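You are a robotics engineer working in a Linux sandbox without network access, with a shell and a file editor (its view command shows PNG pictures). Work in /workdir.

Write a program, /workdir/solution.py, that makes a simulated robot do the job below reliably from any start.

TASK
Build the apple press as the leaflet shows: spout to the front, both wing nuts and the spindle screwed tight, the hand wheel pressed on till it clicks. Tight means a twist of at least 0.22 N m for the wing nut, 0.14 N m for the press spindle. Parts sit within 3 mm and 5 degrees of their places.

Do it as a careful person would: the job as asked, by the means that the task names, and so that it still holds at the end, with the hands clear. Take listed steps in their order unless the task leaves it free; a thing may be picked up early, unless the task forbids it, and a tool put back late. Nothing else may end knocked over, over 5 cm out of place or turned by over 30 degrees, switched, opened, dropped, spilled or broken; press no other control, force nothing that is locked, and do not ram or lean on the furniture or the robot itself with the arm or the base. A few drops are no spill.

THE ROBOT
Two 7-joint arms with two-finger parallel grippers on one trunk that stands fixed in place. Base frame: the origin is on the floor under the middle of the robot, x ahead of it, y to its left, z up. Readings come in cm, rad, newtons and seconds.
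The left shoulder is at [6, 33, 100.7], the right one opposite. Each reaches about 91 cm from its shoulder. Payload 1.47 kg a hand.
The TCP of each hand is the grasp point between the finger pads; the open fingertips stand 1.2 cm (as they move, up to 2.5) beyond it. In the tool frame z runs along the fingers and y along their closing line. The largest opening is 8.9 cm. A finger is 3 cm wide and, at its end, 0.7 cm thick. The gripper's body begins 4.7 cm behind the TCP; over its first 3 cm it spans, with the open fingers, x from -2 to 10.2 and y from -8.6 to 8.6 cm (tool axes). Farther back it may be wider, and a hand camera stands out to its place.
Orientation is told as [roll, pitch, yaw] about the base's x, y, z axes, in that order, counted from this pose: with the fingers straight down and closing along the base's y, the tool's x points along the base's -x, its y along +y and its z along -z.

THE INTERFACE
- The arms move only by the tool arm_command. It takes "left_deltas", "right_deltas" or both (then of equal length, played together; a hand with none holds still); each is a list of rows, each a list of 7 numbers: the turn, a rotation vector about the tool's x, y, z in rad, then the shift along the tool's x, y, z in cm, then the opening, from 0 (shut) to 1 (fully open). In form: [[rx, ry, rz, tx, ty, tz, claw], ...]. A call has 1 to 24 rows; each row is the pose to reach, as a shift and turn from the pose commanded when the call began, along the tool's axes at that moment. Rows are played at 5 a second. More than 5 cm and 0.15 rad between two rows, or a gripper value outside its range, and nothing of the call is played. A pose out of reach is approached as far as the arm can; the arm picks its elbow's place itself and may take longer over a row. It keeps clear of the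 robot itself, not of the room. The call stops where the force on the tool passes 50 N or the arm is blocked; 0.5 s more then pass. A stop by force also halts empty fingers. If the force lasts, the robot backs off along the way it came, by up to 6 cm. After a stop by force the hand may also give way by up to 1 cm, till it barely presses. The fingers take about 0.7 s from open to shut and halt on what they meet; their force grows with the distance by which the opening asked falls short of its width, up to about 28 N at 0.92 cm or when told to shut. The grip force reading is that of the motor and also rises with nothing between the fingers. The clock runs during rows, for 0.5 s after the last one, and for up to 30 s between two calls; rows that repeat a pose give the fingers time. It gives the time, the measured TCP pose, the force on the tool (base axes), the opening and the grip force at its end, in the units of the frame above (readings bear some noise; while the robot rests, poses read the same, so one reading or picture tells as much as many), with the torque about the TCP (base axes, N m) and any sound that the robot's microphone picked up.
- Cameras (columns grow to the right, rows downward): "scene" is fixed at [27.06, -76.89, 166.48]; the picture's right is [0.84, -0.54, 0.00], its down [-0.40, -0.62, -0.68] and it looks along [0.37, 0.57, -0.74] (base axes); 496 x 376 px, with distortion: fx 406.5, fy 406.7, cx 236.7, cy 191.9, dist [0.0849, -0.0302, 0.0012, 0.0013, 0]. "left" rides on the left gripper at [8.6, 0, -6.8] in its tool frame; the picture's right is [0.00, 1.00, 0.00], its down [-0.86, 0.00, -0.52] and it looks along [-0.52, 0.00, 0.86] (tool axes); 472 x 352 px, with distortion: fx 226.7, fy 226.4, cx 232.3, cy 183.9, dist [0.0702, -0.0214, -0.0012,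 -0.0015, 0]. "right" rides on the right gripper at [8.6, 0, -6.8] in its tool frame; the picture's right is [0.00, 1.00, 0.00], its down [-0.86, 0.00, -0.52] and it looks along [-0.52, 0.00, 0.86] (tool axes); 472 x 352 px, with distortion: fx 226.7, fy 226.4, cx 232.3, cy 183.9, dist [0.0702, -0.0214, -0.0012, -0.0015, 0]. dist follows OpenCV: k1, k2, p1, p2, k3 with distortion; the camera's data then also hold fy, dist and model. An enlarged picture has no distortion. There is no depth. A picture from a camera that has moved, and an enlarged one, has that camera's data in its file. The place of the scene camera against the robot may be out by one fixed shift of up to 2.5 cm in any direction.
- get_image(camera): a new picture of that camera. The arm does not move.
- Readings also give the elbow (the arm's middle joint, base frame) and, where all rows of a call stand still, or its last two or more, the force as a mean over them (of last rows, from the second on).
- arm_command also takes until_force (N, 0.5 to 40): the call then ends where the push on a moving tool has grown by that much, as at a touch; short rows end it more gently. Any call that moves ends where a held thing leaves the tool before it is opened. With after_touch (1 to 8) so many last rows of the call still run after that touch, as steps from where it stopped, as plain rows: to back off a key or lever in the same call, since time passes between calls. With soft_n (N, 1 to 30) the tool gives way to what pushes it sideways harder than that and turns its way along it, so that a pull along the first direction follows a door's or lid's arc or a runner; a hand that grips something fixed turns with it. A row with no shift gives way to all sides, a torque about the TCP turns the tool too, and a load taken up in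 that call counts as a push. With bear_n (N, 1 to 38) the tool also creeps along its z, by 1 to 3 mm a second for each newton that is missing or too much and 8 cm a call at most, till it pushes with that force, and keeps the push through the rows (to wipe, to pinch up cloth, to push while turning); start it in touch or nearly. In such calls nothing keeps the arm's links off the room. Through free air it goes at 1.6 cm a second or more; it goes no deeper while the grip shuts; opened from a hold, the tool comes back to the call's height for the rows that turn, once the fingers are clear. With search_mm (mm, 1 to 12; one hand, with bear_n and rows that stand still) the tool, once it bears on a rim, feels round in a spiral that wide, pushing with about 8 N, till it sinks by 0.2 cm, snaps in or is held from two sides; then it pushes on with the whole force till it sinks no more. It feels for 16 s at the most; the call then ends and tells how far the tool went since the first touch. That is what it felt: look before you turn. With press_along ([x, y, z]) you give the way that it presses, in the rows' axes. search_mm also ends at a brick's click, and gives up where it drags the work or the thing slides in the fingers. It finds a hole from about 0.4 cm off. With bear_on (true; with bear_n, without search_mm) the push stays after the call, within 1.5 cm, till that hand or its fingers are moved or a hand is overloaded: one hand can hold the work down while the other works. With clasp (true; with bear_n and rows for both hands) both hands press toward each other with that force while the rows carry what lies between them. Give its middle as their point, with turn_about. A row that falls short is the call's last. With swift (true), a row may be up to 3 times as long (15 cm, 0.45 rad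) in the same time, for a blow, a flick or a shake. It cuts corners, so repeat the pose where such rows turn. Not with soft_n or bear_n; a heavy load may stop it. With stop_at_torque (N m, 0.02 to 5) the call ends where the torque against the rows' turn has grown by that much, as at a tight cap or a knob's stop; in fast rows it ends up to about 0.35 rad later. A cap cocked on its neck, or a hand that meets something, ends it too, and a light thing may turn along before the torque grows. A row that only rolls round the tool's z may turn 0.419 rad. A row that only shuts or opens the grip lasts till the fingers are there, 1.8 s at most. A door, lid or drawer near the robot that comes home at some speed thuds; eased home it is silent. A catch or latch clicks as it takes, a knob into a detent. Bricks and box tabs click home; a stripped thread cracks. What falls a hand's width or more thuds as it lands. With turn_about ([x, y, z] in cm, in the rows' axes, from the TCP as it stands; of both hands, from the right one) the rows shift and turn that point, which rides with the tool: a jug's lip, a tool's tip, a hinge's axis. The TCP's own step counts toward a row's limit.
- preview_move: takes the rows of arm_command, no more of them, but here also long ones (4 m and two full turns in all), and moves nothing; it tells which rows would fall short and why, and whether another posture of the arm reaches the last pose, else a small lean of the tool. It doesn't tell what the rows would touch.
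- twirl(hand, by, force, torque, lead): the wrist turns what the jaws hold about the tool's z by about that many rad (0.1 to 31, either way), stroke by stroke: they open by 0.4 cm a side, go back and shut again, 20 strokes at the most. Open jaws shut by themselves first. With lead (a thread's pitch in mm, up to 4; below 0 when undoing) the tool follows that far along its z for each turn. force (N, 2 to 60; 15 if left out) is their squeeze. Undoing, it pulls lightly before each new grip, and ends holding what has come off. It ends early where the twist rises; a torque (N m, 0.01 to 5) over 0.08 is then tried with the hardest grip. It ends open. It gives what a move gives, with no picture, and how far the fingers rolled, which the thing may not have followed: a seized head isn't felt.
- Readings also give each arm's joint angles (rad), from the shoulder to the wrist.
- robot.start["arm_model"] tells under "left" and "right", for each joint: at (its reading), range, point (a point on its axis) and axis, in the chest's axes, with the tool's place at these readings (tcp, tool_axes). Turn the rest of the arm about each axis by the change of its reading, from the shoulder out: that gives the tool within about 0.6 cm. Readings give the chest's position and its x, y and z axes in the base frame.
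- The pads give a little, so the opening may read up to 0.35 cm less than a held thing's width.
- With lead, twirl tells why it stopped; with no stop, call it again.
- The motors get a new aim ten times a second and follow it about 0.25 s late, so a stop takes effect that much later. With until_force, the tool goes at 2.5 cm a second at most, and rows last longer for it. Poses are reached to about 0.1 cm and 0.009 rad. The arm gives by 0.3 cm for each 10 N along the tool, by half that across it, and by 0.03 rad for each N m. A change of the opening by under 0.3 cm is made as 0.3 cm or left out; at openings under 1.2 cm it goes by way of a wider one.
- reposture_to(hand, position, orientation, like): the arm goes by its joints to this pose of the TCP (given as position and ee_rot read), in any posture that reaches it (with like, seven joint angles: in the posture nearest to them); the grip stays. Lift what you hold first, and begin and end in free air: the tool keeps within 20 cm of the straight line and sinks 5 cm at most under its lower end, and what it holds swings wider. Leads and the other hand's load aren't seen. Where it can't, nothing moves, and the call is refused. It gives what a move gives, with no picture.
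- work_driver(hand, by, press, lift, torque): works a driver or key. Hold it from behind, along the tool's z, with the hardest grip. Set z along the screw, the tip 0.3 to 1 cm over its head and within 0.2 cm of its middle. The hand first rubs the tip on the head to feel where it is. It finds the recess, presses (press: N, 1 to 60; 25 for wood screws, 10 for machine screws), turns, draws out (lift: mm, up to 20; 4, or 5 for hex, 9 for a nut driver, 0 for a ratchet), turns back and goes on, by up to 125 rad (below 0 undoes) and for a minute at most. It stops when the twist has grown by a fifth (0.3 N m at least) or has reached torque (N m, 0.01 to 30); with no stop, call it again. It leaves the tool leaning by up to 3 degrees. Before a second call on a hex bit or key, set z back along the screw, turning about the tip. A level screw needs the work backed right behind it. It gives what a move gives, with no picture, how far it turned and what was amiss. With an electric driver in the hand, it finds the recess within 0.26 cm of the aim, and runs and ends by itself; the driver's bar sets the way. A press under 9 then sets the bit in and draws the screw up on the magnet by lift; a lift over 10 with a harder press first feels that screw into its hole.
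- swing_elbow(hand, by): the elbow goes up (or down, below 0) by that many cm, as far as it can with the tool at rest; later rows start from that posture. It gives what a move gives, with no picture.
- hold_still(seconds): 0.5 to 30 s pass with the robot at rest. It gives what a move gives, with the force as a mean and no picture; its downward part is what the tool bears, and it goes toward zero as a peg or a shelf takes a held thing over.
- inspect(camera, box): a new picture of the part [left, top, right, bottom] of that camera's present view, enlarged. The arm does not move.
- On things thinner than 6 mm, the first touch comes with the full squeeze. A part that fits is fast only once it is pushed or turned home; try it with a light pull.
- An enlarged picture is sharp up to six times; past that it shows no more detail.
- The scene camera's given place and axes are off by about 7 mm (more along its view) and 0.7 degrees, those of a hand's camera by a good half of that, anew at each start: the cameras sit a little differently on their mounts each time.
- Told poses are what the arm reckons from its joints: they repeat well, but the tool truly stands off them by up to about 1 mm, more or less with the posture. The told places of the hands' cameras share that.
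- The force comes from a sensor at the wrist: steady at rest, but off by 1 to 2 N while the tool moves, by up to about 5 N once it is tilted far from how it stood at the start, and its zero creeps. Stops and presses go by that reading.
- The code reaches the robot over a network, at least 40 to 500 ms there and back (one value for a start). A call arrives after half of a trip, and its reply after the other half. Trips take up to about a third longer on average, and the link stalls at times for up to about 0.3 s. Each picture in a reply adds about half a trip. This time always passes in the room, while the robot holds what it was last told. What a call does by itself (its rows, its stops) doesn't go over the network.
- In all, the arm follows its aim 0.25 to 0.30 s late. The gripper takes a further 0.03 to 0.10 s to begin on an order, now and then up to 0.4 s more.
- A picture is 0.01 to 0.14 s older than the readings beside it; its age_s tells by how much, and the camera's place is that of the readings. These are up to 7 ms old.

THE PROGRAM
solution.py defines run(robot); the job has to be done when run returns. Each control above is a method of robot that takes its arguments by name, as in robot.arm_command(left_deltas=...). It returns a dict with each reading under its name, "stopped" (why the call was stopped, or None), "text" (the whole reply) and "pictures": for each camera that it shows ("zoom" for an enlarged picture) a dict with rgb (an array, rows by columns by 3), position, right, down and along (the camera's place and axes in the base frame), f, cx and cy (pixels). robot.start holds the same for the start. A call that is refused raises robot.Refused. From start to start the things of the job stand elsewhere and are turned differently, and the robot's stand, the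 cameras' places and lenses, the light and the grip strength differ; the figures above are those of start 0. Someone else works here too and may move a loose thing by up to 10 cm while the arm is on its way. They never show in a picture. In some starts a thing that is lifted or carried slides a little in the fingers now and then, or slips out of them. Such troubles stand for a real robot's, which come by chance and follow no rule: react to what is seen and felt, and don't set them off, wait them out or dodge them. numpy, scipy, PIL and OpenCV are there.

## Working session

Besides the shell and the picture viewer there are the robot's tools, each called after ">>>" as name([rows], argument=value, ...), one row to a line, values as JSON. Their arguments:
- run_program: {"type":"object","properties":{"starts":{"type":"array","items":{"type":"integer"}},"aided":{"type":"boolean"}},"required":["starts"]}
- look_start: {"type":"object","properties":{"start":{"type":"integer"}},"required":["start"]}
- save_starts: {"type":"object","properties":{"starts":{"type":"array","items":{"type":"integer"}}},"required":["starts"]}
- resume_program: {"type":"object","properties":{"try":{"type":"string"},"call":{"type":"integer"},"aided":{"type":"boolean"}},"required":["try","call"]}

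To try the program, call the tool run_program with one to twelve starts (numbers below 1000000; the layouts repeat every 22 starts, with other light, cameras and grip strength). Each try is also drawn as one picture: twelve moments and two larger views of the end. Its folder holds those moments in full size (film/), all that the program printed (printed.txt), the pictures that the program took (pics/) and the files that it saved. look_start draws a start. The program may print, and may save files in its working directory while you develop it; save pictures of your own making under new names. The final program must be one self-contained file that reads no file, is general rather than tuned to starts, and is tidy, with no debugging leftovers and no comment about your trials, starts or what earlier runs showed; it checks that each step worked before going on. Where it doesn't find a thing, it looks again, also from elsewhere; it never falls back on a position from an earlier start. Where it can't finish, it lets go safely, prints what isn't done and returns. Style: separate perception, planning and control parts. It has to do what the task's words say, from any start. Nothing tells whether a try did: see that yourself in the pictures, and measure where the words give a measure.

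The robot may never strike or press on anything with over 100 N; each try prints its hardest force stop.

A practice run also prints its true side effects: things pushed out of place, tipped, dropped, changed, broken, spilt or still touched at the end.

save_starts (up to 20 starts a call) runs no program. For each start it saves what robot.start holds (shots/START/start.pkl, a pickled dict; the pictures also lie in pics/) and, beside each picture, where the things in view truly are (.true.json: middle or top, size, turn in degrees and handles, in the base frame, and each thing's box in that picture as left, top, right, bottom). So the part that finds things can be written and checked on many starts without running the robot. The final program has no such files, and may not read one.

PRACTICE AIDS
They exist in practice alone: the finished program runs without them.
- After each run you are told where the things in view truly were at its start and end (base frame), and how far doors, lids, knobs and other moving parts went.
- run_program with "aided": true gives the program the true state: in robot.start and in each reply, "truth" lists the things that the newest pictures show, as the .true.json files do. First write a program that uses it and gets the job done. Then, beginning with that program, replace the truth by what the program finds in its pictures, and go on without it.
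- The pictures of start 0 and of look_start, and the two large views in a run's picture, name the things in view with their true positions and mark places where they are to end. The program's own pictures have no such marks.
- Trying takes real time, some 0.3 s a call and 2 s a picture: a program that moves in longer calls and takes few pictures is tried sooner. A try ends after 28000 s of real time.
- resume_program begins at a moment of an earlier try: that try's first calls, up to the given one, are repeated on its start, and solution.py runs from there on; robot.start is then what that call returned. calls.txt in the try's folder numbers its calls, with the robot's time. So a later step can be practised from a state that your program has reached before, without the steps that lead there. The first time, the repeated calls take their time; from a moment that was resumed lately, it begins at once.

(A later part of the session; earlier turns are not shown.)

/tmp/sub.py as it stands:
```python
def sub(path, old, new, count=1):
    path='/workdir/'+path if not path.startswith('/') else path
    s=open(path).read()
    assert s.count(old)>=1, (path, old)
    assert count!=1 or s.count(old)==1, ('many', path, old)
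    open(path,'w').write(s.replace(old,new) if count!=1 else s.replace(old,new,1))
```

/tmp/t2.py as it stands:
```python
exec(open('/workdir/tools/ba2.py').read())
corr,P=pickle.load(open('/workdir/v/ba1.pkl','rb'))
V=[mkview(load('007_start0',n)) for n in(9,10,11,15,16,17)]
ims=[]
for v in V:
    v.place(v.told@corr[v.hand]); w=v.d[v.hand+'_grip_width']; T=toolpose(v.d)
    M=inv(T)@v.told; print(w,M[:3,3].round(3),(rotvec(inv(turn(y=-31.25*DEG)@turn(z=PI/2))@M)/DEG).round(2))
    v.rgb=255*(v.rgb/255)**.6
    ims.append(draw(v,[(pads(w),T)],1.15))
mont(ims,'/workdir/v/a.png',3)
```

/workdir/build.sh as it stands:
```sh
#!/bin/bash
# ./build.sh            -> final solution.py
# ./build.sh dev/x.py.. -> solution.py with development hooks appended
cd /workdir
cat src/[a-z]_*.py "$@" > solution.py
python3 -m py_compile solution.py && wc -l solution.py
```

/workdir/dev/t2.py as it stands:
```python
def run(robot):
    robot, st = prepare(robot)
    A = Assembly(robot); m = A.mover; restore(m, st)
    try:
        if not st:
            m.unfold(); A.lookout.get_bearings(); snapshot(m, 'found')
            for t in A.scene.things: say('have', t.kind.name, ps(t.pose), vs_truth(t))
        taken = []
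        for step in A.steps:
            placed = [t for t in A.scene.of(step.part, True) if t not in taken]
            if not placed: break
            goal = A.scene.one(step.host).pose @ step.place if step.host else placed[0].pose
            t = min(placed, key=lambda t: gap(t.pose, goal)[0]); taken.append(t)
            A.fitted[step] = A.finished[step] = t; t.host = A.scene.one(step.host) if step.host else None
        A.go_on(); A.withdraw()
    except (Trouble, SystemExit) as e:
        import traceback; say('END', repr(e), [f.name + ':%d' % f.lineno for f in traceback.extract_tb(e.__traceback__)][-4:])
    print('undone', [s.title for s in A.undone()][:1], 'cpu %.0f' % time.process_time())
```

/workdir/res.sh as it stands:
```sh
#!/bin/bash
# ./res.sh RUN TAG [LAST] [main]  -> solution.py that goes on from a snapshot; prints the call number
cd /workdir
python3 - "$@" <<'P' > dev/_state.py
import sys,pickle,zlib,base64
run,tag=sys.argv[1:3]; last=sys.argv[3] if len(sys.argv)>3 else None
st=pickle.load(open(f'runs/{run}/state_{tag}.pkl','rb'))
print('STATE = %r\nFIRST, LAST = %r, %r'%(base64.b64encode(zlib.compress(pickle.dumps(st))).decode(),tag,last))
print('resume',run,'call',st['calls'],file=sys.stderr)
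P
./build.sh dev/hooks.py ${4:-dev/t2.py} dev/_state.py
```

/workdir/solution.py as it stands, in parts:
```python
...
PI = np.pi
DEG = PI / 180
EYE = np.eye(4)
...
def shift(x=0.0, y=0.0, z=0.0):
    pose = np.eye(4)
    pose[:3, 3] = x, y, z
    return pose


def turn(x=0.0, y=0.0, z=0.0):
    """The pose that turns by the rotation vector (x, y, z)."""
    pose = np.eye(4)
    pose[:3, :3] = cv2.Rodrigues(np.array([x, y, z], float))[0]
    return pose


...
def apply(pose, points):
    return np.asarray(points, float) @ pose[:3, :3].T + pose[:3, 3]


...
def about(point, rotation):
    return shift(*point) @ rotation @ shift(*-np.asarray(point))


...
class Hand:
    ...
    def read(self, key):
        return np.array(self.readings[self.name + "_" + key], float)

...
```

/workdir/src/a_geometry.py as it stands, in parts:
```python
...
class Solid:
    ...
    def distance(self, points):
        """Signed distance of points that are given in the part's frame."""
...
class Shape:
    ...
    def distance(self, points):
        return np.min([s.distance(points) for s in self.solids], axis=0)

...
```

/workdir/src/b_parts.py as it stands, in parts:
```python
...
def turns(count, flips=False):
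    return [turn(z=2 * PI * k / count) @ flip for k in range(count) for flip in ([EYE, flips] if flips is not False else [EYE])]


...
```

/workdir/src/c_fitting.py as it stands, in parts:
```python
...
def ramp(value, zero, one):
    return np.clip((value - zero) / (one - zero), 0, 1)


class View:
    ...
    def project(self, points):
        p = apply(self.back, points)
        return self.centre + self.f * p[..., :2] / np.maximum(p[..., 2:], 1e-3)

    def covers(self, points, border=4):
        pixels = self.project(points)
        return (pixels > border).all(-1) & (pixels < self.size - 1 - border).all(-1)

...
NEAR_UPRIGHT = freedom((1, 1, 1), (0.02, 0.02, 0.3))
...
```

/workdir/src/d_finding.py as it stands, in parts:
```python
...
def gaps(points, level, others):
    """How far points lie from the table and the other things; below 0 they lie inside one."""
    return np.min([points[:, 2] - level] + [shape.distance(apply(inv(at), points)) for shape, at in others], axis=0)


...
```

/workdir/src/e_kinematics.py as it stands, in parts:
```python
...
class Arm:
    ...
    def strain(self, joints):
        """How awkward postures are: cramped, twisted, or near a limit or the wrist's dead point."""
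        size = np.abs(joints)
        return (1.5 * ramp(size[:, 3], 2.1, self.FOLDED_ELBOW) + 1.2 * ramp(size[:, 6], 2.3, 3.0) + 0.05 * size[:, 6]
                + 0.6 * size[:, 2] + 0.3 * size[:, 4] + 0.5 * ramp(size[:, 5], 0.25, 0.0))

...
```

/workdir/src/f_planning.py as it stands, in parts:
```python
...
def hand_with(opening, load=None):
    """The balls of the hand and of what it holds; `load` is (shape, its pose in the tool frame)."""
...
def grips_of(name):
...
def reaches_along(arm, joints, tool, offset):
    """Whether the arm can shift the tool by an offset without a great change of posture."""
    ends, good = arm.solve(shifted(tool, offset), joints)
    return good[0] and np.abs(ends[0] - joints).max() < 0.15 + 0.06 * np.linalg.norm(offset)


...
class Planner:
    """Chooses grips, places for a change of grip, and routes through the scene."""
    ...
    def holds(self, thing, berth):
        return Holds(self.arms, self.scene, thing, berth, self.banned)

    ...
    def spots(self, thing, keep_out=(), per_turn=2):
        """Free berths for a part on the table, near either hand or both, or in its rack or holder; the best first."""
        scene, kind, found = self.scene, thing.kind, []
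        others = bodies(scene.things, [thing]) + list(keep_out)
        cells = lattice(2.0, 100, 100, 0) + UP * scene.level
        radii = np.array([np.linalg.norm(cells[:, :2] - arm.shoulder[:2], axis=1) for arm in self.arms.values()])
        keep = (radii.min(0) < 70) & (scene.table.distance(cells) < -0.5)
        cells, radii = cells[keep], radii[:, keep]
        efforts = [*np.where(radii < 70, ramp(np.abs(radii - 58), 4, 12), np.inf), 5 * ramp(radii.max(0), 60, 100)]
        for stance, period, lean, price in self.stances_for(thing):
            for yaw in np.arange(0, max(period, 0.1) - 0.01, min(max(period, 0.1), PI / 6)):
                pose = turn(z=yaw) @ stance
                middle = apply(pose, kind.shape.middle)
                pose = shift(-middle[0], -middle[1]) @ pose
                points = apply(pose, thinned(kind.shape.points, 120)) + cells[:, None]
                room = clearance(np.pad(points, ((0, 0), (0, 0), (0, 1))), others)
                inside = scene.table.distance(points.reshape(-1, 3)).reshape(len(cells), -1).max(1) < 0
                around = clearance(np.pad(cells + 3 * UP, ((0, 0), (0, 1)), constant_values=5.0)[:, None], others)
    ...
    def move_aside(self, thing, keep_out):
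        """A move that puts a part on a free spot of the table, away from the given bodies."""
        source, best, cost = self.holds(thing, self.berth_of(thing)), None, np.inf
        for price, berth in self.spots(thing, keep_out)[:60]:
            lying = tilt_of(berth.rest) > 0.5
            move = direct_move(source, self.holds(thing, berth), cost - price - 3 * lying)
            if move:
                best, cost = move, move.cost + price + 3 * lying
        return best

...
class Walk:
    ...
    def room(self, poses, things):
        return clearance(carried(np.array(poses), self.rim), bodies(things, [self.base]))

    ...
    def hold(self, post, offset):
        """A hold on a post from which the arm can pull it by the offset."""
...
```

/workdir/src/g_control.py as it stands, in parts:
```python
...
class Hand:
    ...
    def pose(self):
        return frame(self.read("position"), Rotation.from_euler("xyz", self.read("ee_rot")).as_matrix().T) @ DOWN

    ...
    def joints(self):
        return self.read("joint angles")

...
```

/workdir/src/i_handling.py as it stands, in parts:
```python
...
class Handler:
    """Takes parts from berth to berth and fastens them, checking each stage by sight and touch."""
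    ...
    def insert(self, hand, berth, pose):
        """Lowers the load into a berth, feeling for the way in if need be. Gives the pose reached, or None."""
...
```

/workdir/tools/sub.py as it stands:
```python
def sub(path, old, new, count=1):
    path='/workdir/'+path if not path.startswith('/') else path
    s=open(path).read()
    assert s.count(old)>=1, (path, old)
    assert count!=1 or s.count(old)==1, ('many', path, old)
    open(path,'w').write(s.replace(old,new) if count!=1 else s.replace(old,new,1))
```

```bash
cd /workdir; for f in runs/*/log.txt; do grep -A9 "routable nut.*w4.4" $f | grep -v travel | grep "routable\|TROUBLE\|lower" | cut -c1-140 | sed "s|^|$(dirname $f | cut -c6-) |"; done | tr -s ' ' | head -50; awk '{n=$1; gsub(/[][]/,"",n); if (n+0>=655 && n+0<=664) print}' runs/053_start44/full.txt | tr -s ' ' | cut -c1-220
```

```text
053_start44 [652] routable nut c4.1 right w4.4 t0>0 [ 60.72 -36.04 74.94] y80.8 t90.0 -> [ 54.56 -57.03 74.94] y150.0 t90.0 None
053_start44 [661] TROUBLE Lost('the nut slipped') ['pass_through:1961', 'follow:1951', 'rows:1945', 'call:1939']
[656] t1841.6 r arm_ n3 [ 0. 0. -0.001 -0.017 0.03 0.4 0.766] -> [58.58, -35.73, 81.17] [0.002, -0.002, 2.978] w6.8 F[0.3, 0.1, 0.0] T[-0.02, 0.05, 0.01] g0.1
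[657] t1845.6 r arm_ n17 [-0. 0. 0. -0. 0. 5. 0.766] -> [58.55, -35.73, 76.14] [0.002, -0.002, 2.978] w6.8 F[0.5, 0.4, 0.5] T[-0.07, 0.07, 0.02] g0.0
[658] t1847.2 r arm_ n3 [0. 0. 0. 0. 0. 0. 0.] -> [58.56, -35.71, 76.37] [0.0, 0.005, 2.98] w4.47 F[1.0, 0.3, 4.6] T[-0.06, 0.17, 0.01] g28.2
[659] t1848.8 r arm_ n5 [-0. 0. 0. -0. -0. -1.5 0. ] -> [58.55, -35.7, 77.61] [0.0, 0.003, 2.98] w4.47 F[0.4, 0.3, 0.1] T[-0.05, 0.07, 0.02] g27.7
[661] t1851.0 r arm_ n13 [ -0. 0. 0. -0. -0. -10. 0.] -> [58.54, -35.72, 82.71] [0.002, 0.005, 2.981] w0.0 F[0.4, 0.2, 0.7] T[-0.05, 0.06, 0.01] g22.1
[663] t1853.9 r arm_ n3 [0. 0. 0. 0. 0. 0. 0.27] -> [58.54, -35.73, 82.69] [0.002, 0.003, 2.979] w2.39 F[0.2, 0.1, 0.3] T[-0.02, 0.02, 0.02] g0.0
[664] t1855.7 r arm_ n4 [ 0. 0. 0. 0.02 0.008 -4. 0.27 ] -> [58.53, -35.74, 86.7] [0.002, 0.003, 2.979] w2.39 F[0.4, 0.4, 0.2] T[-0.06, 0.06, 0.02] g0.1
```

```bash
cd /workdir; cat > dev/axis.py <<'E'
for _g in grips_of('nut'):
    if _g.site.width == 2.24: _g.cost = -20
_carry = Handler.carry
def carry(self, thing, plan):
    m = _carry(self, thing, plan)
    for g in grips_of('nut'):
        if g.site.width == 2.24: g.cost = 6
    return m
Handler.carry = carry
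_nm = Planner.next_move
def next_move(self, thing, goal):
    if abs(thing.pose[2, 0]) > 0.2 and any(g.cost < 0 for g in grips_of('nut')): return self.move_aside(thing, [(thing.kind.shape, thing.pose)])
    return _nm(self, thing, goal)
Planner.next_move = next_move
E
./res.sh 051_start44 first_wing_nut second_wing_nut; ./build.sh dev/hooks.py dev/t2.py dev/_state.py dev/axis.py
```

```text
2929 solution.py
2943 solution.py
resume 051_start44 call 640
```

>>> resume_program(try="051_start44", call=640)

```text
start 44: the program ran to its end; ended at 1795 s after 12 calls; force stops 0; side effects: none; picture: runs/054_start44/film.png
truly, at the start (base frame, cm): apple press base middle [72.4, -10.9, 82.9], turned 94.0 degrees; juice pan middle [80.3, 15.4, 75.2], turned -83.0 degrees; basket disc middle [79.8, -34.1, 75.6], turned -89.0 degrees; basket stave middle [52.5, 25.3, 78.3], turned -88.0 degrees; basket stave middle [52.6, 20.7, 78.3], turned -88.0 degrees; basket stave middle [52.8, 16.1, 78.3], turned -88.0 degrees; basket stave middle [52.9, 11.5, 78.3], turned -88.0 degrees; basket stave middle [58.9, 25.5, 78.3], turned -88.0 degrees; basket stave middle [59.0, 20.9, 78.3], turned -88.0 degrees; basket stave middle [59.2, 16.3, 78.3], turned -88.0 degrees; basket stave middle [59.3, 11.7, 78.3], turned -88.0 degrees; basket hoop middle [85.1, -52.9, 74.8], turned 51.0 degrees; pressing plate middle [70.4, 37.3, 77.1], turned 35.0 degrees; cross beam middle [57.4, -6.3, 75.6], turned 87.0 degrees; brass spacer middle [67.6, -33.7, 76.0], turned -13.0 degrees; brass spacer middle [86.0, -14.4, 76.0], turned 73.0 degrees
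truly, at the end (base frame, cm): apple press base middle [65.3, -12.5, 82.9], turned 104.0 degrees; juice pan middle [67.0, -12.1, 76.5], turned 104.0 degrees; basket disc middle [65.4, -12.5, 77.3], turned -76.0 degrees; basket stave middle [61.2, -10.0, 80.0], turned -121.0 degrees; basket stave middle [67.9, -8.3, 80.0], turned 149.0 degrees; basket stave middle [62.9, -16.7, 80.0], turned 149.0 degrees; basket stave middle [69.6, -15.0, 80.0], turned -121.0 degrees; basket stave middle [70.2, -11.4, 80.0], turned -76.0 degrees; basket stave middle [60.6, -13.7, 80.0], turned -76.0 degrees; basket stave middle [64.2, -7.8, 80.0], turned -166.0 degrees; basket stave middle [66.6, -17.3, 80.0], turned -165.0 degrees; basket hoop middle [65.3, -12.5, 83.2], turned 104.0 degrees; pressing plate middle [65.2, -12.4, 82.0], turned 4.0 degrees; cross beam middle [65.3, -12.4, 89.1], turned 104.0 degrees; brass spacer middle [67.9, -22.9, 85.5], turned 3.0 degrees; brass spacer middle [62.7, -1.9, 85.5], turned 117.0 degrees
second wing nut: the nut is not where it was
second wing nut: no way to move the nut
second wing nut: no way to move the nut
second wing nut: no way to move the nut
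second wing nut: no way to move the nut
second wing nut: no way to move the nut
undone ['second wing nut'] cpu 140
```

```bash
cd /workdir; W=190 ./lg 054_start44 | grep -v twirl
```

```text
[640] ===== second wing nut cpu 1
[640] routable nut c6.2 right w4.5 t15>43 [59.01 -42.46 74.94] y-106.0 t90.0 -> [54. -57.86 74.51] y180.0 t32.0 None
[643] refit nut sup 0.01 n261 [0.174 -0.109 0.] [-0. 0. -0.55] 
[643] sight NOT SEEN nut
[643] TROUBLE Lost('the nut is not where it was') ['carry:2463', 'take:2395', 'grip:2387', 'reach_for:2369']
[650] tumble nut 0.73 [60.73 -36.05 74.89] y80.9 t89.9 [59.622 -35.875 74.893] [-0.293 -0.956 0.002] []
[652] study nut True [60.69 -36.06 74.94] y-99.0 t90.0
[652] look_near nut lacks 0
[652] ===== second wing nut cpu 34
[652] TROUBLE Trouble('no way to move the nut') ['carry:2934', 'carry:2462', 'g:2868', 'routable:1609']
[652] ===== second wing nut cpu 51
[652] TROUBLE Trouble('no way to move the nut') ['carry:2934', 'carry:2462', 'g:2868', 'routable:1609']
[652] ===== second wing nut cpu 67
[652] TROUBLE Trouble('no way to move the nut') ['carry:2934', 'carry:2462', 'g:2868', 'routable:1609']
[652] ===== second wing nut cpu 85
[652] TROUBLE Trouble('no way to move the nut') ['carry:2934', 'carry:2462', 'g:2868', 'routable:1609']
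[652] ===== second wing nut cpu 102
[652] TROUBLE Trouble('no way to move the nut') ['carry:2934', 'carry:2462', 'g:2868', 'routable:1609']
[652] ===== second wing nut cpu 120
[652] TROUBLE Trouble('no way to move the nut') ['carry:2934', 'carry:2462', 'g:2868', 'routable:1609']
[652] END SystemExit() ['run:2924', 'go_on:2727', 'attempt:2712', 'work_on:2887']
```

```bash
cd /workdir; python3 - <<'E'
import sys; sys.path.insert(0,'/workdir/tools')
from sub import sub
p='/workdir/src/f_planning.py'
sub(p,'''        for price, berth in self.spots(thing, keep_out)[:60]:
            lying''','''        for count, (price, berth) in enumerate(self.spots(thing, keep_out)):
            if best and count >= 60:
                break
            lying''')
E
./build.sh dev/hooks.py dev/t2.py dev/_state.py dev/axis.py
```

```text
2945 solution.py
```

>>> resume_program(try="051_start44", call=640)

```text
start 44: the program ran to its end; ended at 2181 s after 94 calls; force stops 0; side effects: none; picture: runs/055_start44/film.png
truly, at the start (base frame, cm): apple press base middle [72.4, -10.9, 82.9], turned 94.0 degrees; juice pan middle [80.3, 15.4, 75.2], turned -83.0 degrees; basket disc middle [79.8, -34.1, 75.6], turned -89.0 degrees; basket stave middle [52.5, 25.3, 78.3], turned -88.0 degrees; basket stave middle [52.6, 20.7, 78.3], turned -88.0 degrees; basket stave middle [52.8, 16.1, 78.3], turned -88.0 degrees; basket stave middle [52.9, 11.5, 78.3], turned -88.0 degrees; basket stave middle [58.9, 25.5, 78.3], turned -88.0 degrees; basket stave middle [59.0, 20.9, 78.3], turned -88.0 degrees; basket stave middle [59.2, 16.3, 78.3], turned -88.0 degrees; basket stave middle [59.3, 11.7, 78.3], turned -88.0 degrees; basket hoop middle [85.1, -52.9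, 74.8], turned 51.0 degrees; pressing plate middle [70.4, 37.3, 77.1], turned 35.0 degrees; cross beam middle [57.4, -6.3, 75.6], turned 87.0 degrees; brass spacer middle [67.6, -33.7, 76.0], turned -13.0 degrees; brass spacer middle [86.0, -14.4, 76.0], turned 73.0 degrees
truly, at the end (base frame, cm): apple press base middle [65.3, -12.5, 82.9], turned 104.0 degrees; juice pan middle [67.0, -12.1, 76.5], turned 104.0 degrees; basket disc middle [65.4, -12.5, 77.3], turned -76.0 degrees; basket stave middle [61.2, -10.0, 80.0], turned -121.0 degrees; basket stave middle [67.9, -8.3, 80.0], turned 149.0 degrees; basket stave middle [62.9, -16.7, 80.0], turned 149.0 degrees; basket stave middle [69.6, -15.0, 80.0], turned -121.0 degrees; basket stave middle [70.2, -11.3, 80.0], turned -76.0 degrees; basket stave middle [60.6, -13.7, 80.0], turned -76.0 degrees; basket stave middle [64.2, -7.8, 80.0], turned -166.0 degrees; basket stave middle [66.6, -17.3, 80.0], turned -165.0 degrees; basket hoop middle [65.3, -12.5, 83.2], turned 104.0 degrees; pressing plate middle [65.2, -12.4, 82.0], turned 4.0 degrees; cross beam middle [65.3, -12.4, 89.1], turned 104.0 degrees; brass spacer middle [62.7, -1.9, 85.5], turned 117.0 degrees; wing nut middle [67.8, -22.9, 91.1], turned -94.0 degrees
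second wing nut: the nut is not where it was
second wing nut: the nut slipped
undone ['spindle'] cpu 84
```

```bash
cd /workdir; W=190 ./lg 055_start44 | grep -v twirl
```

```text
[640] ===== second wing nut cpu 1
[640] routable nut c6.2 right w4.5 t15>43 [59.01 -42.46 74.94] y-106.0 t90.0 -> [54. -57.86 74.51] y180.0 t32.0 None
[643] refit nut sup 0.01 n261 [0.16 -0.11 0.] [-0. 0. -0.38] 
[643] sight NOT SEEN nut
[643] TROUBLE Lost('the nut is not where it was') ['carry:2465', 'take:2397', 'grip:2389', 'reach_for:2371']
[650] tumble nut 0.71 [60.73 -36.06 74.89] y81.1 t90.0 [59.624 -35.887 74.889] [-0.299 -0.954 0.001] []
[652] study nut True [60.71 -36.1 74.94] y-100.0 t90.0
[652] look_near nut lacks 0
[652] ===== second wing nut cpu 34
[652] routable nut c-39.9 right w2.2 t0>0 [60.71 -36.1 74.94] y-100.0 t90.0 -> [54. -56.88 74.94] y0.0 t90.0 None
[656] refit nut sup 0.86 n206 [0.006 0.021 0.] [0. -0. 0.05] 
[660] grasp nut sup 0.79 n155 tool-frame [0.022 0.012 0.001] [-0.01 0.02 0.17] w 2.12 
[664] grasp nut sup 0.87 n154 tool-frame [0.016 0.011 0.] [-0.01 0.06 0.21] w 2.12 
[666] {'until_force': 5.0} -> stopped in row 9 (right hand): TOUCH
[666] lower nut proud 0.03 [-0.037 0.09 0.033] [0.2 0.04 -0.06] [0.4 0.3 0.6] [-0.06 0.06 0.02] 
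[669] refit nut sup 0.89 n206 [-0.058 0.075 0.] [0. -0. 0.] 
[669] routable nut c7.1 right w4.4 t0>60 [53.94 -56.81 74.94] y-180.0 t90.0 -> [54. -57.86 74.51] y-0.0 t32.0 None
[673] refit nut sup 0.88 n287 [-0.038 -0.041 0.] [-0. 0. -0.5] 
[678] grasp nut sup 0.88 n290 tool-frame [0.006 -0.023 0.002] [-0.04 0.03 0.62] w 4.51 
[679] {} -> stopped in row 11 (right hand): the held thing left the tool; the commanded pose is now the measured one
[679] NOT ARRIVED right [53.81 -59. 87.25] y-90.7 t179.7 [0.075 -0.046 0.42] [0. 0.29 0.18] q0 [-0.461 0.515 -0.04 1.932 0.035 0.695 1.059] q [-0.447 0.344 -0.056 1.88 0.026 0.915 1.066] ik 
[679] TROUBLE Lost('the nut slipped') ['pass_through:1963', 'follow:1953', 'rows:1947', 'call:1941']
[687] tumble nut 0.47 [53.94 -58.77 74.86] y17.2 t90.0 [53.608 -57.695 74.857] [0. -1. 0.001] []
[689] study nut True [53.63 -57.92 74.04] y16.5 t0.0
[689] look_near nut lacks 0
[689] ===== second wing nut cpu 76
[689] routable nut c0.1 right w4.5 t0>0 [53.63 -57.92 74.04] y16.5 t0.0 -> [62.65 -2.02 90.66] y104.1 t0.0 base
[693] refit nut sup 0.86 n287 [0.023 -0.029 0.] [0. 0. 1.2] 
[698] grasp nut sup 0.92 n288 tool-frame [-0.002 0.004 0.] [-0.01 0.01 0.09] w 4.56 
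[703] grasp nut sup 0.88 n288 tool-frame [-0. 0.001 0.] [-0.01 0.03 0.34] w 4.56 
[704] refit base sup 0.66 n334 [-0.025 0.051 0.011] [0. 0. 0.02] 
[706] {'until_force': 5.0} -> stopped in row 20 (right hand): TOUCH
[706] lower nut proud 0.03 [0.067 -0.002 0.032] [0.07 0.1 -0.26] [0.4 0.7 1.2] [-0.11 0.05 0.02] 
[709] refit nut sup 0.92 n290 [0.037 0.003 0.] [0. -0. 0.27] 
[709] fit_part misfit [0.037 0.003 -0.] [-0. 0. 0.27]
[713] refit nut sup 0.91 n290 [0.001 0.008 -0.017] [0. -0. -0.03] 
[717] refit nut sup 0.91 n284 [0.008 -0.009 -0.179] [0. 0. -0.14] 
[721] refit nut sup 0.90 n279 [0.002 0.008 -0.063] [0. 0. 0.12] 
[725] refit nut sup 0.83 n269 [0.007 -0.005 -0.015] [0. 0. -0.76] 
[728] refit nut sup 0.82 n300 [-0.007 -0.002 0.01] [0. 0. 0.06] 
[731] {'stop_at_torque': 0.34} -> stopped in row 17 (right hand): the torque grew by the amount asked; the commanded pose is now the measured one
[734] refit nut sup 0.84 n294 [-0.013 0.007 -0.009] [0. 0. -19.77] 
[734] SNAPSHOT second_wing_nut
[734] END SystemExit() ['run:2926', 'go_on:2729', 'attempt:2714', 'work_on:2892']
```

```bash
cd /workdir; python3 - <<'E'
import sys; sys.path.insert(0,'/workdir/tools')
from sub import sub
p='/workdir/src/f_planning.py'
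sub(p,'''        efforts = [*np.where(radii < 70, ramp(np.abs(radii - 58), 4, 12), np.inf), 5 * ramp(radii.max(0), 60, 100)]
''','''        efforts = np.vstack([np.where(radii < 70, ramp(np.abs(radii - 58), 4, 12), np.inf), 5 * ramp(radii.max(0), 60, 100)])
        efforts += 0.8 * ramp(scene.table.distance(cells), -8, -2)
''')
E
cat tools/replan.py; (timeout 560 python3 tools/replan.py 052_start50 052_start52 051_start46 040_start25 > tmp/rp1.txt 2>&1 &) ; timeout 560 python3 tools/replan.py 052_start51 052_start53 051_start49 037_start22 > tmp/rp2.txt 2>&1; sleep 5; cut -c1-200 tmp/rp1.txt tmp/rp2.txt
```

```text
# replan.py RUNPREFIX...: plan the next move from every snapshot
import sys
exec(open('/workdir/tools/env.py').read())
steps=list(leaflet())
for a in sys.argv[1:]:
  for d in sorted(glob.glob('/workdir/runs/%s*'%a)):
    out=[]; t0=time.time()
    for prev,step in zip(steps,steps[1:]):
        tag=prev.title.replace(' ','_')
        if not os.path.exists(d+'/state_%s.pkl'%tag): continue
        pl,sc=sload(os.path.basename(d),tag)
        host=sc.one(step.host); goal=Berth(host.pose@shift(z=step.travel)@step.place,step.entry,host)
        loose=sc.of(step.part,False)
        if not loose: continue
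        thing=pl.easiest(loose,goal); n=[0]; first=[]
        def plan():
            n[0]+=1; m=pl.next_move(thing,goal); first.append(m); return m
        try:
            m=pl.routable(thing,plan)
            if n[0]>1 or m.cost>4 or m.target is not goal: out.append('%s c%.1f(%.1f) n%d%s'%(step.title.replace(' ',''),m.cost,first[0].cost,n[0],'' if m.target is goal else ' via'))
        except Trouble: out.append('%s FAIL n%d'%(step.title,n[0]))
    print(os.path.basename(d),'%.0fs'%(time.time()-t0),'; '.join(out),flush=True)
052_start50 68s stave6 c4.9(4.9) n1; baskethoop c7.7(7.7) n1 via; spindle c0.1(0.1) n1 via
052_start52 97s crossbeam c0.0(0.0) n1 via; secondwingnut c7.2(7.2) n1 via; spindle c5.5(5.5) n1 via
051_start46 81s baskethoop c7.9(7.9) n1 via; firstwingnut c8.6(8.6) n1; secondwingnut c4.0(4.0) n1 via; spindle c8.9(8.9) n1
052_start51 54s baskethoop c4.7(4.7) n1
052_start53 90s spindle c5.7(5.7) n1 via
051_start49 71s stave7 c4.9(4.9) n1; firstwingnut c9.5(9.5) n1; secondwingnut c5.5(5.5) n1 via
037_start22 70s juicepan c0.1(0.1) n1 via; stave8 c5.6(4.9) n2; secondwingnut c7.8(7.8) n1 via
```

```bash
cd /workdir; ./build.sh; python3 -c "import solution; print('ok')"; awk 'length>130{n++} END{print n+0, "lines over 130"}' solution.py; awk '{if(length>m)m=length} END{print m}' solution.py; python3 - <<'E'
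import ast,re,collections
s=open('/workdir/solution.py').read(); t=ast.parse(s)
names=collections.Counter(re.findall(r'[A-Za-z_]\w*',s))
defs=[n.name for n in ast.walk(t) if isinstance(n,(ast.FunctionDef,ast.ClassDef))]
defs+=[x.id for n in t.body if isinstance(n,ast.Assign) for tt in n.targets for x in ast.walk(tt) if isinstance(x,ast.Name)]
defs+=[a.asname or a.name for n in t.body if isinstance(n,(ast.Import,ast.ImportFrom)) for a in n.names]
print('unused',[d for d in defs if names[d]<2])
E
grep -n "open(\|pickle\|truth\|print(" solution.py; head -30 solution.py; cp solution.py solution_056.py
```

```text
2750 solution.py
ok
11 lines over 130
139
unused ['run']
2718:            print("%s: %s" % (step.title, trouble))
2746:        print(trouble)
2750:    print("Not done: " + ", ".join(step.title for step in undone) if undone else "The press is built.")
"""Builds the apple press with two arms.

The file has five parts: geometry, the catalogue of parts, perception, planning and control.
Lengths are in cm, angles in rad, and poses are 4 x 4 matrices in the robot's base frame.
"""
import collections
import contextlib
import functools
import itertools
from dataclasses import dataclass, field, replace

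import cv2
import numpy as np
from scipy import ndimage
from scipy.spatial.transform import Rotation

# ======================================================================================
# Geometry
# ======================================================================================

PI = np.pi
DEG = PI / 180
EYE = np.eye(4)
UP = np.array([0.0, 0.0, 1.0])


def unit(v):
    v = np.asarray(v, float)
    return v / np.maximum(np.linalg.norm(v, axis=-1, keepdims=True), 1e-12)
```

```bash
cd /workdir; awk 'length>126{print FILENAME":"FNR": "$0}' src/[a-z]_*.py
```

```text
src/b_parts.py:58:     return [turn(z=2 * PI * k / count) @ flip for k in range(count) for flip in ([EYE, flips] if flips is not False else [EYE])]
src/b_parts.py:117:     lugs = [Solid("red", 0.2, 1.4, outline=rectangle(0.8, 1.05, 0.1), bevel=(0.08, 0.08), at=spin @ shift(0, 6.75)) for spin in turns(2)]
src/b_parts.py:161:     return Kind("nut", Shape(solids, 0.1), "steel", stances, turns(2), sites, 2, tipped=[about((0, 0.9, 0), turn(x=-32 * DEG))])
src/c_fitting.py:80:                 "wood": (ramp(yellow, 0.08, 0.17) * ramp(yellow, 0.75, 0.55) * ramp(red, -0.05, 0.03) * ramp(light, -0.8, -0.5)
src/d_finding.py:214:         near = [(shape, at) for shape, at in others if np.linalg.norm(apply(at, shape.middle) - point) < 1.5 * reach + shape.extent]
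src/d_finding.py:220:         shares = sum(sample(view.blurred(np.maximum(image, 0), 0.3 * kind.shape.extent), view.project(cells)) * view.covers(cells)
src/d_finding.py:233:         room = ndimage.map_coordinates(self.room, np.moveaxis(points - self.corner, 2, 0) / self.STEP, order=1, mode="nearest")
src/d_finding.py:248:             scores = self.fitness((skin[:, :3] - shape.middle) @ axes + middles[:, None], skin[:, 3:] @ axes, 0.3 * scatter * shape.extent)
src/d_finding.py:259:         sound = abs(gaps(points, self.level, self.others).min()) < 0.45 and sum(v.covers(points).all() for v in self.views) > 1
src/d_finding.py:272:                 found.append((*self.rated(about(apply(pose, shape.middle), turn(*lean)) @ pose, NEAR_UPRIGHT, 0.4), level_axes))
src/e_kinematics.py:84:             step = bias + (jacobian @ np.linalg.solve(jacobian.swapaxes(1, 2) @ jacobian + 4e-4 * np.eye(6), error[..., None]))[..., 0]
src/f_planning.py:455:         k = np.argmin(np.where(room > 1.0, arm.strain(joints) - room + 0.02 * np.linalg.norm((poses - tool)[:, :3, 3], axis=1), np.inf))
src/f_planning.py:471:             return poses, postures, np.where(good & (np.abs(np.diff(postures, axis=0, prepend=[joints])).max(1) < 0.08), room, -np.inf)
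src/f_planning.py:584:             costs += ramp(self.room(poses, [thing]), 2.5, 1.5) * (0.6 * thing.kind.shape.extent if thing.kind.name != "beam" else 0)
src/f_planning.py:603:             if (reaches_along(arm, hold.joints, hold.tool, offset) and reaches_along(arm, hold.joints, hold.tool, offset + hold.away)
src/f_planning.py:605:                     and clearance(carried(hold.tool, hand_with(hold.opening)[hand_with(hold.opening)[:, 3] > 0]), holds.itself) > 0.8):
src/g_control.py:95:         shifts, angles = (error - np.clip(error, -grain, grain) for error, grain in ((miss[:3, 3], 0.08), (rotvec(miss), 0.006)))
src/g_control.py:143:         self.call("reposture_to", hand=self.name, position=pose[:3, 3].tolist(), orientation=angles.tolist(), like=joints.tolist())
src/g_control.py:213:         out, postures, into = self.planner.route(hand.name, (hand.aim, hand.joints, hand.balls), (goal, joints, arriving), [hand.load])
```

```bash
cd /workdir && awk 'length>126{print FILENAME":"FNR": "$0}' src/[a-z]_*.py; ls; cat build.sh
```

```text
src/b_parts.py:58:     return [turn(z=2 * PI * k / count) @ flip for k in range(count) for flip in ([EYE, flips] if flips is not False else [EYE])]
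src/b_parts.py:117:     lugs = [Solid("red", 0.2, 1.4, outline=rectangle(0.8, 1.05, 0.1), bevel=(0.08, 0.08), at=spin @ shift(0, 6.75)) for spin in turns(2)]
src/b_parts.py:161:     return Kind("nut", Shape(solids, 0.1), "steel", stances, turns(2), sites, 2, tipped=[about((0, 0.9, 0), turn(x=-32 * DEG))])
src/c_fitting.py:80:                 "wood": (ramp(yellow, 0.08, 0.17) * ramp(yellow, 0.75, 0.55) * ramp(red, -0.05, 0.03) * ramp(light, -0.8, -0.5)
src/d_finding.py:214:         near = [(shape, at) for shape, at in others if np.linalg.norm(apply(at, shape.middle) - point) < 1.5 * reach + shape.extent]
src/d_finding.py:220:         shares = sum(sample(view.blurred(np.maximum(image, 0), 0.3 * kind.shape.extent), view.project(cells)) * view.covers(cells)
src/d_finding.py:233:         room = ndimage.map_coordinates(self.room, np.moveaxis(points - self.corner, 2, 0) / self.STEP, order=1, mode="nearest")
src/d_finding.py:248:             scores = self.fitness((skin[:, :3] - shape.middle) @ axes + middles[:, None], skin[:, 3:] @ axes, 0.3 * scatter * shape.extent)
src/d_finding.py:259:         sound = abs(gaps(points, self.level, self.others).min()) < 0.45 and sum(v.covers(points).all() for v in self.views) > 1
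src/d_finding.py:272:                 found.append((*self.rated(about(apply(pose, shape.middle), turn(*lean)) @ pose, NEAR_UPRIGHT, 0.4), level_axes))
src/e_kinematics.py:84:             step = bias + (jacobian @ np.linalg.solve(jacobian.swapaxes(1, 2) @ jacobian + 4e-4 * np.eye(6), error[..., None]))[..., 0]
src/f_planning.py:455:         k = np.argmin(np.where(room > 1.0, arm.strain(joints) - room + 0.02 * np.linalg.norm((poses - tool)[:, :3, 3], axis=1), np.inf))
src/f_planning.py:471:             return poses, postures, np.where(good & (np.abs(np.diff(postures, axis=0, prepend=[joints])).max(1) < 0.08), room, -np.inf)
src/f_planning.py:584:             costs += ramp(self.room(poses, [thing]), 2.5, 1.5) * (0.6 * thing.kind.shape.extent if thing.kind.name != "beam" else 0)
src/f_planning.py:603:             if (reaches_along(arm, hold.joints, hold.tool, offset) and reaches_along(arm, hold.joints, hold.tool, offset + hold.away)
src/f_planning.py:605:                     and clearance(carried(hold.tool, hand_with(hold.opening)[hand_with(hold.opening)[:, 3] > 0]), holds.itself) > 0.8):
src/g_control.py:95:         shifts, angles = (error - np.clip(error, -grain, grain) for error, grain in ((miss[:3, 3], 0.08), (rotvec(miss), 0.006)))
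src/g_control.py:143:         self.call("reposture_to", hand=self.name, position=pose[:3, 3].tolist(), orientation=angles.tolist(), like=joints.tolist())
src/g_control.py:213:         out, postures, into = self.planner.route(hand.name, (hand.aim, hand.joints, hand.balls), (goal, joints, arriving), [hand.load])
__pycache__
build.sh
dev
exp
fl
lg
pics
res.sh
res10.sh
runs
shots
sm
solution.py
solution_034.py
solution_042.py
solution_056.py
src
src_bak025
start0
tb
tmp
tools
v
v_old
#!/bin/bash
# ./build.sh            -> final solution.py
# ./build.sh dev/x.py.. -> solution.py with development hooks appended
cd /workdir
cat src/[a-z]_*.py "$@" > solution.py
python3 -m py_compile solution.py && wc -l solution.py
```

```bash
cd /workdir && for s in b_parts.py:58 b_parts.py:117 b_parts.py:161 c_fitting.py:80 d_finding.py:214 d_finding.py:220 d_finding.py:233 d_finding.py:248 d_finding.py:259 d_finding.py:272 e_kinematics.py:84 f_planning.py:455 f_planning.py:471 f_planning.py:584 f_planning.py:603 g_control.py:95 g_control.py:143 g_control.py:213; do f=${s%%:*}; n=${s##*:}; echo "== $s"; sed -n "$((n-1)),$((n+2))p" src/$f; done; cat tools/sub.py; awk '{print length}' solution.py | sort -n | awk '{a[int($1/5)*5]++} END{for(k in a) if (k+0>=100) print k, a[k]}' | sort -n
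```

```text
== b_parts.py:58
def turns(count, flips=False):
    return [turn(z=2 * PI * k / count) @ flip for k in range(count) for flip in ([EYE, flips] if flips is not False else [EYE])]


== b_parts.py:117
    wall, flange = Solid("red", 0, 1.62, 6.02, 5.8), Solid("red", HOOP_RECESS, 1.62, 6.0, 4.7)
    lugs = [Solid("red", 0.2, 1.4, outline=rectangle(0.8, 1.05, 0.1), bevel=(0.08, 0.08), at=spin @ shift(0, 6.75)) for spin in turns(2)]
    opening = flange.edges(0.3)
    opening = opening[(np.hypot(opening[:, 0], opening[:, 1]) < 5) & (opening[:, 12] > 0)]
== b_parts.py:161
    stances = [(EYE, PI)] + [(on_side(0.9) @ roll, 2 * PI) for roll in [EYE] + rolls]
    return Kind("nut", Shape(solids, 0.1), "steel", stances, turns(2), sites, 2, tipped=[about((0, 0.9, 0), turn(x=-32 * DEG))])


== c_fitting.py:80
                "brown": ramp(red, 0.12, 0.25) * ramp(light, -0.1, -0.35) * ramp(yellow - red, 0.2, 0.0),
                "wood": (ramp(yellow, 0.08, 0.17) * ramp(yellow, 0.75, 0.55) * ramp(red, -0.05, 0.03) * ramp(light, -0.8, -0.5)
                         * (1 - ramp(red, 0.15, 0.28) * ramp(yellow - red, 0.1, 0.0))),
                "brass": ramp(yellow, 0.2, 0.4) * ramp(yellow - red, 0.1, 0.25)}
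== d_finding.py:214
        cells = centre + lattice(self.STEP, reach, reach, self.HEIGHT / 2)
        near = [(shape, at) for shape, at in others if np.linalg.norm(apply(at, shape.middle) - point) < 1.5 * reach + shape.extent]
        room, side = gaps(cells, level, near), 1 + 2 * int(reach / self.STEP)
        self.corner, self.room = cells[0], room.reshape(side, side, -1)
== d_finding.py:220
        cells = cells[(np.abs(cells - point)[:, :2].max(1) < radius) & (room > 0) & (room < kind.shape.extent)]
        shares = sum(sample(view.blurred(np.maximum(image, 0), 0.3 * kind.shape.extent), view.project(cells)) * view.covers(cells)
                     for view, image in zip(views, self.votes))
        self.middles = cells[np.argsort(-shares)]
== d_finding.py:233
        """For sets of points on the part's skin, the votes that they cover, less how far they float or sink in."""
        room = ndimage.map_coordinates(self.room, np.moveaxis(points - self.corner, 2, 0) / self.STEP, order=1, mode="nearest")
        scores = -0.15 * np.abs(room.min(1))
        for view, image in zip(self.views, self.votes):
== d_finding.py:248
            axes = attitudes.as_matrix().swapaxes(1, 2)
            scores = self.fitness((skin[:, :3] - shape.middle) @ axes + middles[:, None], skin[:, 3:] @ axes, 0.3 * scatter * shape.extent)
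            parents = np.repeat(np.argsort(-scores)[:self.PARENTS], self.BROOD // self.PARENTS)
            best = frame(middles[parents[0]], axes[parents[0]]) @ shift(*-shape.middle)
== d_finding.py:259
        points = apply(fitted.pose, self.kind.shape.points)
        sound = abs(gaps(points, self.level, self.others).min()) < 0.45 and sum(v.covers(points).all() for v in self.views) > 1
        return merit(self.views, self.kind, fitted, self.others) if sound else 0.0, fitted.pose

== d_finding.py:272
                lean = np.cross(unit(up @ up[2]), UP)
                found.append((*self.rated(about(apply(pose, shape.middle), turn(*lean)) @ pose, NEAR_UPRIGHT, 0.4), level_axes))
        return max(found, key=lambda entry: entry[0] + 0.06 * entry[2])[:2]

== e_kinematics.py:84
            error -= (bias[:, None] @ jacobian)[:, 0]
            step = bias + (jacobian @ np.linalg.solve(jacobian.swapaxes(1, 2) @ jacobian + 4e-4 * np.eye(6), error[..., None]))[..., 0]
            largest = np.abs(step).max(1)
            joints[active] += step * np.minimum(1, 0.45 / (largest + 1e-9))[:, None]
== f_planning.py:455
            raise Trouble("no free place on the table")
        k = np.argmin(np.where(room > 1.0, arm.strain(joints) - room + 0.02 * np.linalg.norm((poses - tool)[:, :3, 3], axis=1), np.inf))
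        return poses[k], joints[k]

== f_planning.py:471
            room = clearance(np.concatenate([carried(poses, balls), arm.forearm(postures)], 1), obstacles, self.scene.level)
            return poses, postures, np.where(good & (np.abs(np.diff(postures, axis=0, prepend=[joints])).max(1) < 0.08), room, -np.inf)

        (tool, joints, balls), lengths = end, np.arange(0.5, 24, 0.5)
== f_planning.py:584
        for thing in self.scene.things:
            costs += ramp(self.room(poses, [thing]), 2.5, 1.5) * (0.6 * thing.kind.shape.extent if thing.kind.name != "beam" else 0)
        for k in np.argsort(costs)[:30]:
            self.target, way = poses[k], [base]
== f_planning.py:603
            balls = carried(shifted(hold.tool, np.linspace(0, 1, 6)[:, None] * offset), hand_with(hold.opening))
            if (reaches_along(arm, hold.joints, hold.tool, offset) and reaches_along(arm, hold.joints, hold.tool, offset + hold.away)
                    and clearance(balls, holds.others).min() > 1.0
                    and clearance(carried(hold.tool, hand_with(hold.opening)[hand_with(hold.opening)[:, 3] > 0]), holds.itself) > 0.8):
== g_control.py:95
        miss = inv(self.aim) @ self.pose
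        shifts, angles = (error - np.clip(error, -grain, grain) for error, grain in ((miss[:3, 3], 0.08), (rotvec(miss), 0.006)))
        self.aim = self.aim @ shift(*shifts) @ turn(*angles)
        if stopped or gap(self.pose, poses[-1])[0] > 1.0:
== g_control.py:143
        angles = Rotation.from_matrix((pose @ DOWN)[:3, :3]).as_euler("xyz")
        self.call("reposture_to", hand=self.name, position=pose[:3, 3].tolist(), orientation=angles.tolist(), like=joints.tolist())
        self.call("hold_still", seconds=0.6)
        self.aim = pose if gap(pose, self.pose)[0] < 0.2 else self.pose
== g_control.py:213
        arriving = hand.balls if opening is None else hand_with(opening)
        out, postures, into = self.planner.route(hand.name, (hand.aim, hand.joints, hand.balls), (goal, joints, arriving), [hand.load])
        hand.go(out, STEADY if hand.load else 2 * STEADY)
        if opening is not None:
def sub(path, old, new, count=1):
    path='/workdir/'+path if not path.startswith('/') else path
    s=open(path).read()
    assert s.count(old)>=1, (path, old)
    assert count!=1 or s.count(old)==1, ('many', path, old)
    open(path,'w').write(s.replace(old,new) if count!=1 else s.replace(old,new,1))
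100 89
105 69
110 69
115 52
120 26
125 14
130 5
135 7
```

```bash
cd /workdir && cat > tmp/wrap.py <<'EOF'
import sys
sys.path.insert(0,'tools')
from sub import sub
sub('src/b_parts.py', "    return [turn(z=2 * PI * k / count) @ flip for k in range(count) for flip in ([EYE, flips] if flips is not False else [EYE])]",
"    return [turn(z=2 * PI * k / count) @ flip\n            for k in range(count) for flip in ([EYE, flips] if flips is not False else [EYE])]")
sub('src/b_parts.py', "bevel=(0.08, 0.08), at=spin @ shift(0, 6.75)) for spin in turns(2)]", "bevel=(0.08, 0.08), at=spin @ shift(0, 6.75))\n            for spin in turns(2)]")
sub('src/b_parts.py', "turns(2), sites, 2, tipped=[about((0, 0.9, 0), turn(x=-32 * DEG))])", "turns(2), sites, 2,\n                tipped=[about((0, 0.9, 0), turn(x=-32 * DEG))])")
sub('src/c_fitting.py', """ * ramp(red, -0.05, 0.03) * ramp(light, -0.8, -0.5)
                         * (1 - ramp""", """ * ramp(red, -0.05, 0.03)
                         * ramp(light, -0.8, -0.5) * (1 - ramp""")
sub('src/d_finding.py', "for shape, at in others if np.linalg.norm(apply(at, shape.middle) - point) < 1.5", "for shape, at in others\n                if np.linalg.norm(apply(at, shape.middle) - point) < 1.5")
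sub('src/d_finding.py', """view.project(cells)) * view.covers(cells)
                     for view, image""", """view.project(cells))
                     * view.covers(cells) for view, image""")
sub('src/d_finding.py', "/ self.STEP, order=1, mode=\"nearest\")\n        scores = -0.15", "/ self.STEP,\n                                       order=1, mode=\"nearest\")\n        scores = -0.15")
sub('src/d_finding.py', "skin[:, 3:] @ axes, 0.3 * scatter * shape.extent)", "skin[:, 3:] @ axes,\n                                  0.3 * scatter * shape.extent)")
sub('src/d_finding.py', "        sound = abs(gaps(points, self.level, self.others).min()) < 0.45 and sum(v.covers(points).all() for v in self.views) > 1",
"        sound = (abs(gaps(points, self.level, self.others).min()) < 0.45\n                 and sum(v.covers(points).all() for v in self.views) > 1)")
sub('src/d_finding.py', "@ pose, NEAR_UPRIGHT, 0.4), level_axes))", "@ pose, NEAR_UPRIGHT, 0.4),\n                              level_axes))")
sub('src/e_kinematics.py', "@ jacobian + 4e-4 * np.eye(6), error[..., None]))[..., 0]", "@ jacobian + 4e-4 * np.eye(6),\n                                                      error[..., None]))[..., 0]")
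sub('src/f_planning.py', "k = np.argmin(np.where(room > 1.0, arm.strain(joints) - room + 0.02 * np.linalg.norm((poses - tool)[:, :3, 3], axis=1), np.inf))",
"k = np.argmin(np.where(room > 1.0,\n                               arm.strain(joints) - room + 0.02 * np.linalg.norm((poses - tool)[:, :3, 3], axis=1), np.inf))")
sub('src/f_planning.py', "return poses, postures, np.where(good & (np.abs(np.diff(postures, axis=0, prepend=[joints])).max(1) < 0.08), room, -np.inf)",
"return poses, postures, np.where(good & (np.abs(np.diff(postures, axis=0, prepend=[joints])).max(1) < 0.08),\n                                             room, -np.inf)")
sub('src/f_planning.py', "costs += ramp(self.room(poses, [thing]), 2.5, 1.5) * (0.6 * thing.kind.shape.extent if thing.kind.name != \"beam\" else 0)",
"costs += (ramp(self.room(poses, [thing]), 2.5, 1.5)\n                      * (0.6 * thing.kind.shape.extent if thing.kind.name != \"beam\" else 0))")
sub('src/f_planning.py', "offset) and reaches_along(arm, hold.joints, hold.tool, offset + hold.away)\n", "offset)\n                    and reaches_along(arm, hold.joints, hold.tool, offset + hold.away)\n")
sub('src/f_planning.py', "hand_with(hold.opening)[:, 3] > 0]), holds.itself) > 0.8):", "hand_with(hold.opening)[:, 3] > 0]),\n                                  holds.itself) > 0.8):")
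sub('src/g_control.py', "(error - np.clip(error, -grain, grain) for error, grain in", "(error - np.clip(error, -grain, grain)\n                          for error, grain in")
sub('src/g_control.py', "orientation=angles.tolist(), like=joints.tolist())", "orientation=angles.tolist(),\n                  like=joints.tolist())")
sub('src/g_control.py', "(hand.aim, hand.joints, hand.balls), (goal, joints, arriving), [hand.load])", "(hand.aim, hand.joints, hand.balls),\n                                                 (goal, joints, arriving), [hand.load])")
EOF
python3 tmp/wrap.py && ./build.sh && python3 - <<'EOF'
import ast
a=ast.dump(ast.parse(open('/workdir/solution.py').read())); b=ast.dump(ast.parse(open('/workdir/solution_056.py').read()))
print(a==b)
EOF
awk 'length>126{print FILENAME":"FNR": "$0}' src/[a-z]_*.py; grep -n '#' solution.py | head -60; grep -n -i 'open(\|pickle\|truth\|start0\|import ' solution.py; cp solution.py solution_057.py
```

```text
2767 solution.py
True
17:# ======================================================================================
18:# Geometry
19:# ======================================================================================
260:# ======================================================================================
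261:# Catalogue: the parts of the press and the hand
262:# ======================================================================================
512:# ======================================================================================
513:# Perception: fitting shapes to pictures
514:# ======================================================================================
807:# ======================================================================================
808:# Perception: finding the table and the things on it
809:# ======================================================================================
1167:# ======================================================================================
1168:# Planning: the arm's kinematics
1169:# ======================================================================================
1275:# ======================================================================================
1276:# Planning: grips, places and routes
1277:# ======================================================================================
1888:# ======================================================================================
1889:# Control: moving the hands
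1890:# ======================================================================================
2112:# ======================================================================================
2113:# Control: looking about
2114:# ======================================================================================
2354:# ======================================================================================
2355:# Control: taking parts up, putting them down, screwing and pressing
2356:# ======================================================================================
2579:# ======================================================================================
2580:# Control: the steps of the leaflet
2581:# ======================================================================================
6:import collections
7:import contextlib
8:import functools
9:import itertools
10:from dataclasses import dataclass, field, replace
12:import cv2
13:import numpy as np
14:from scipy import ndimage
15:from scipy.spatial.transform import Rotation
```

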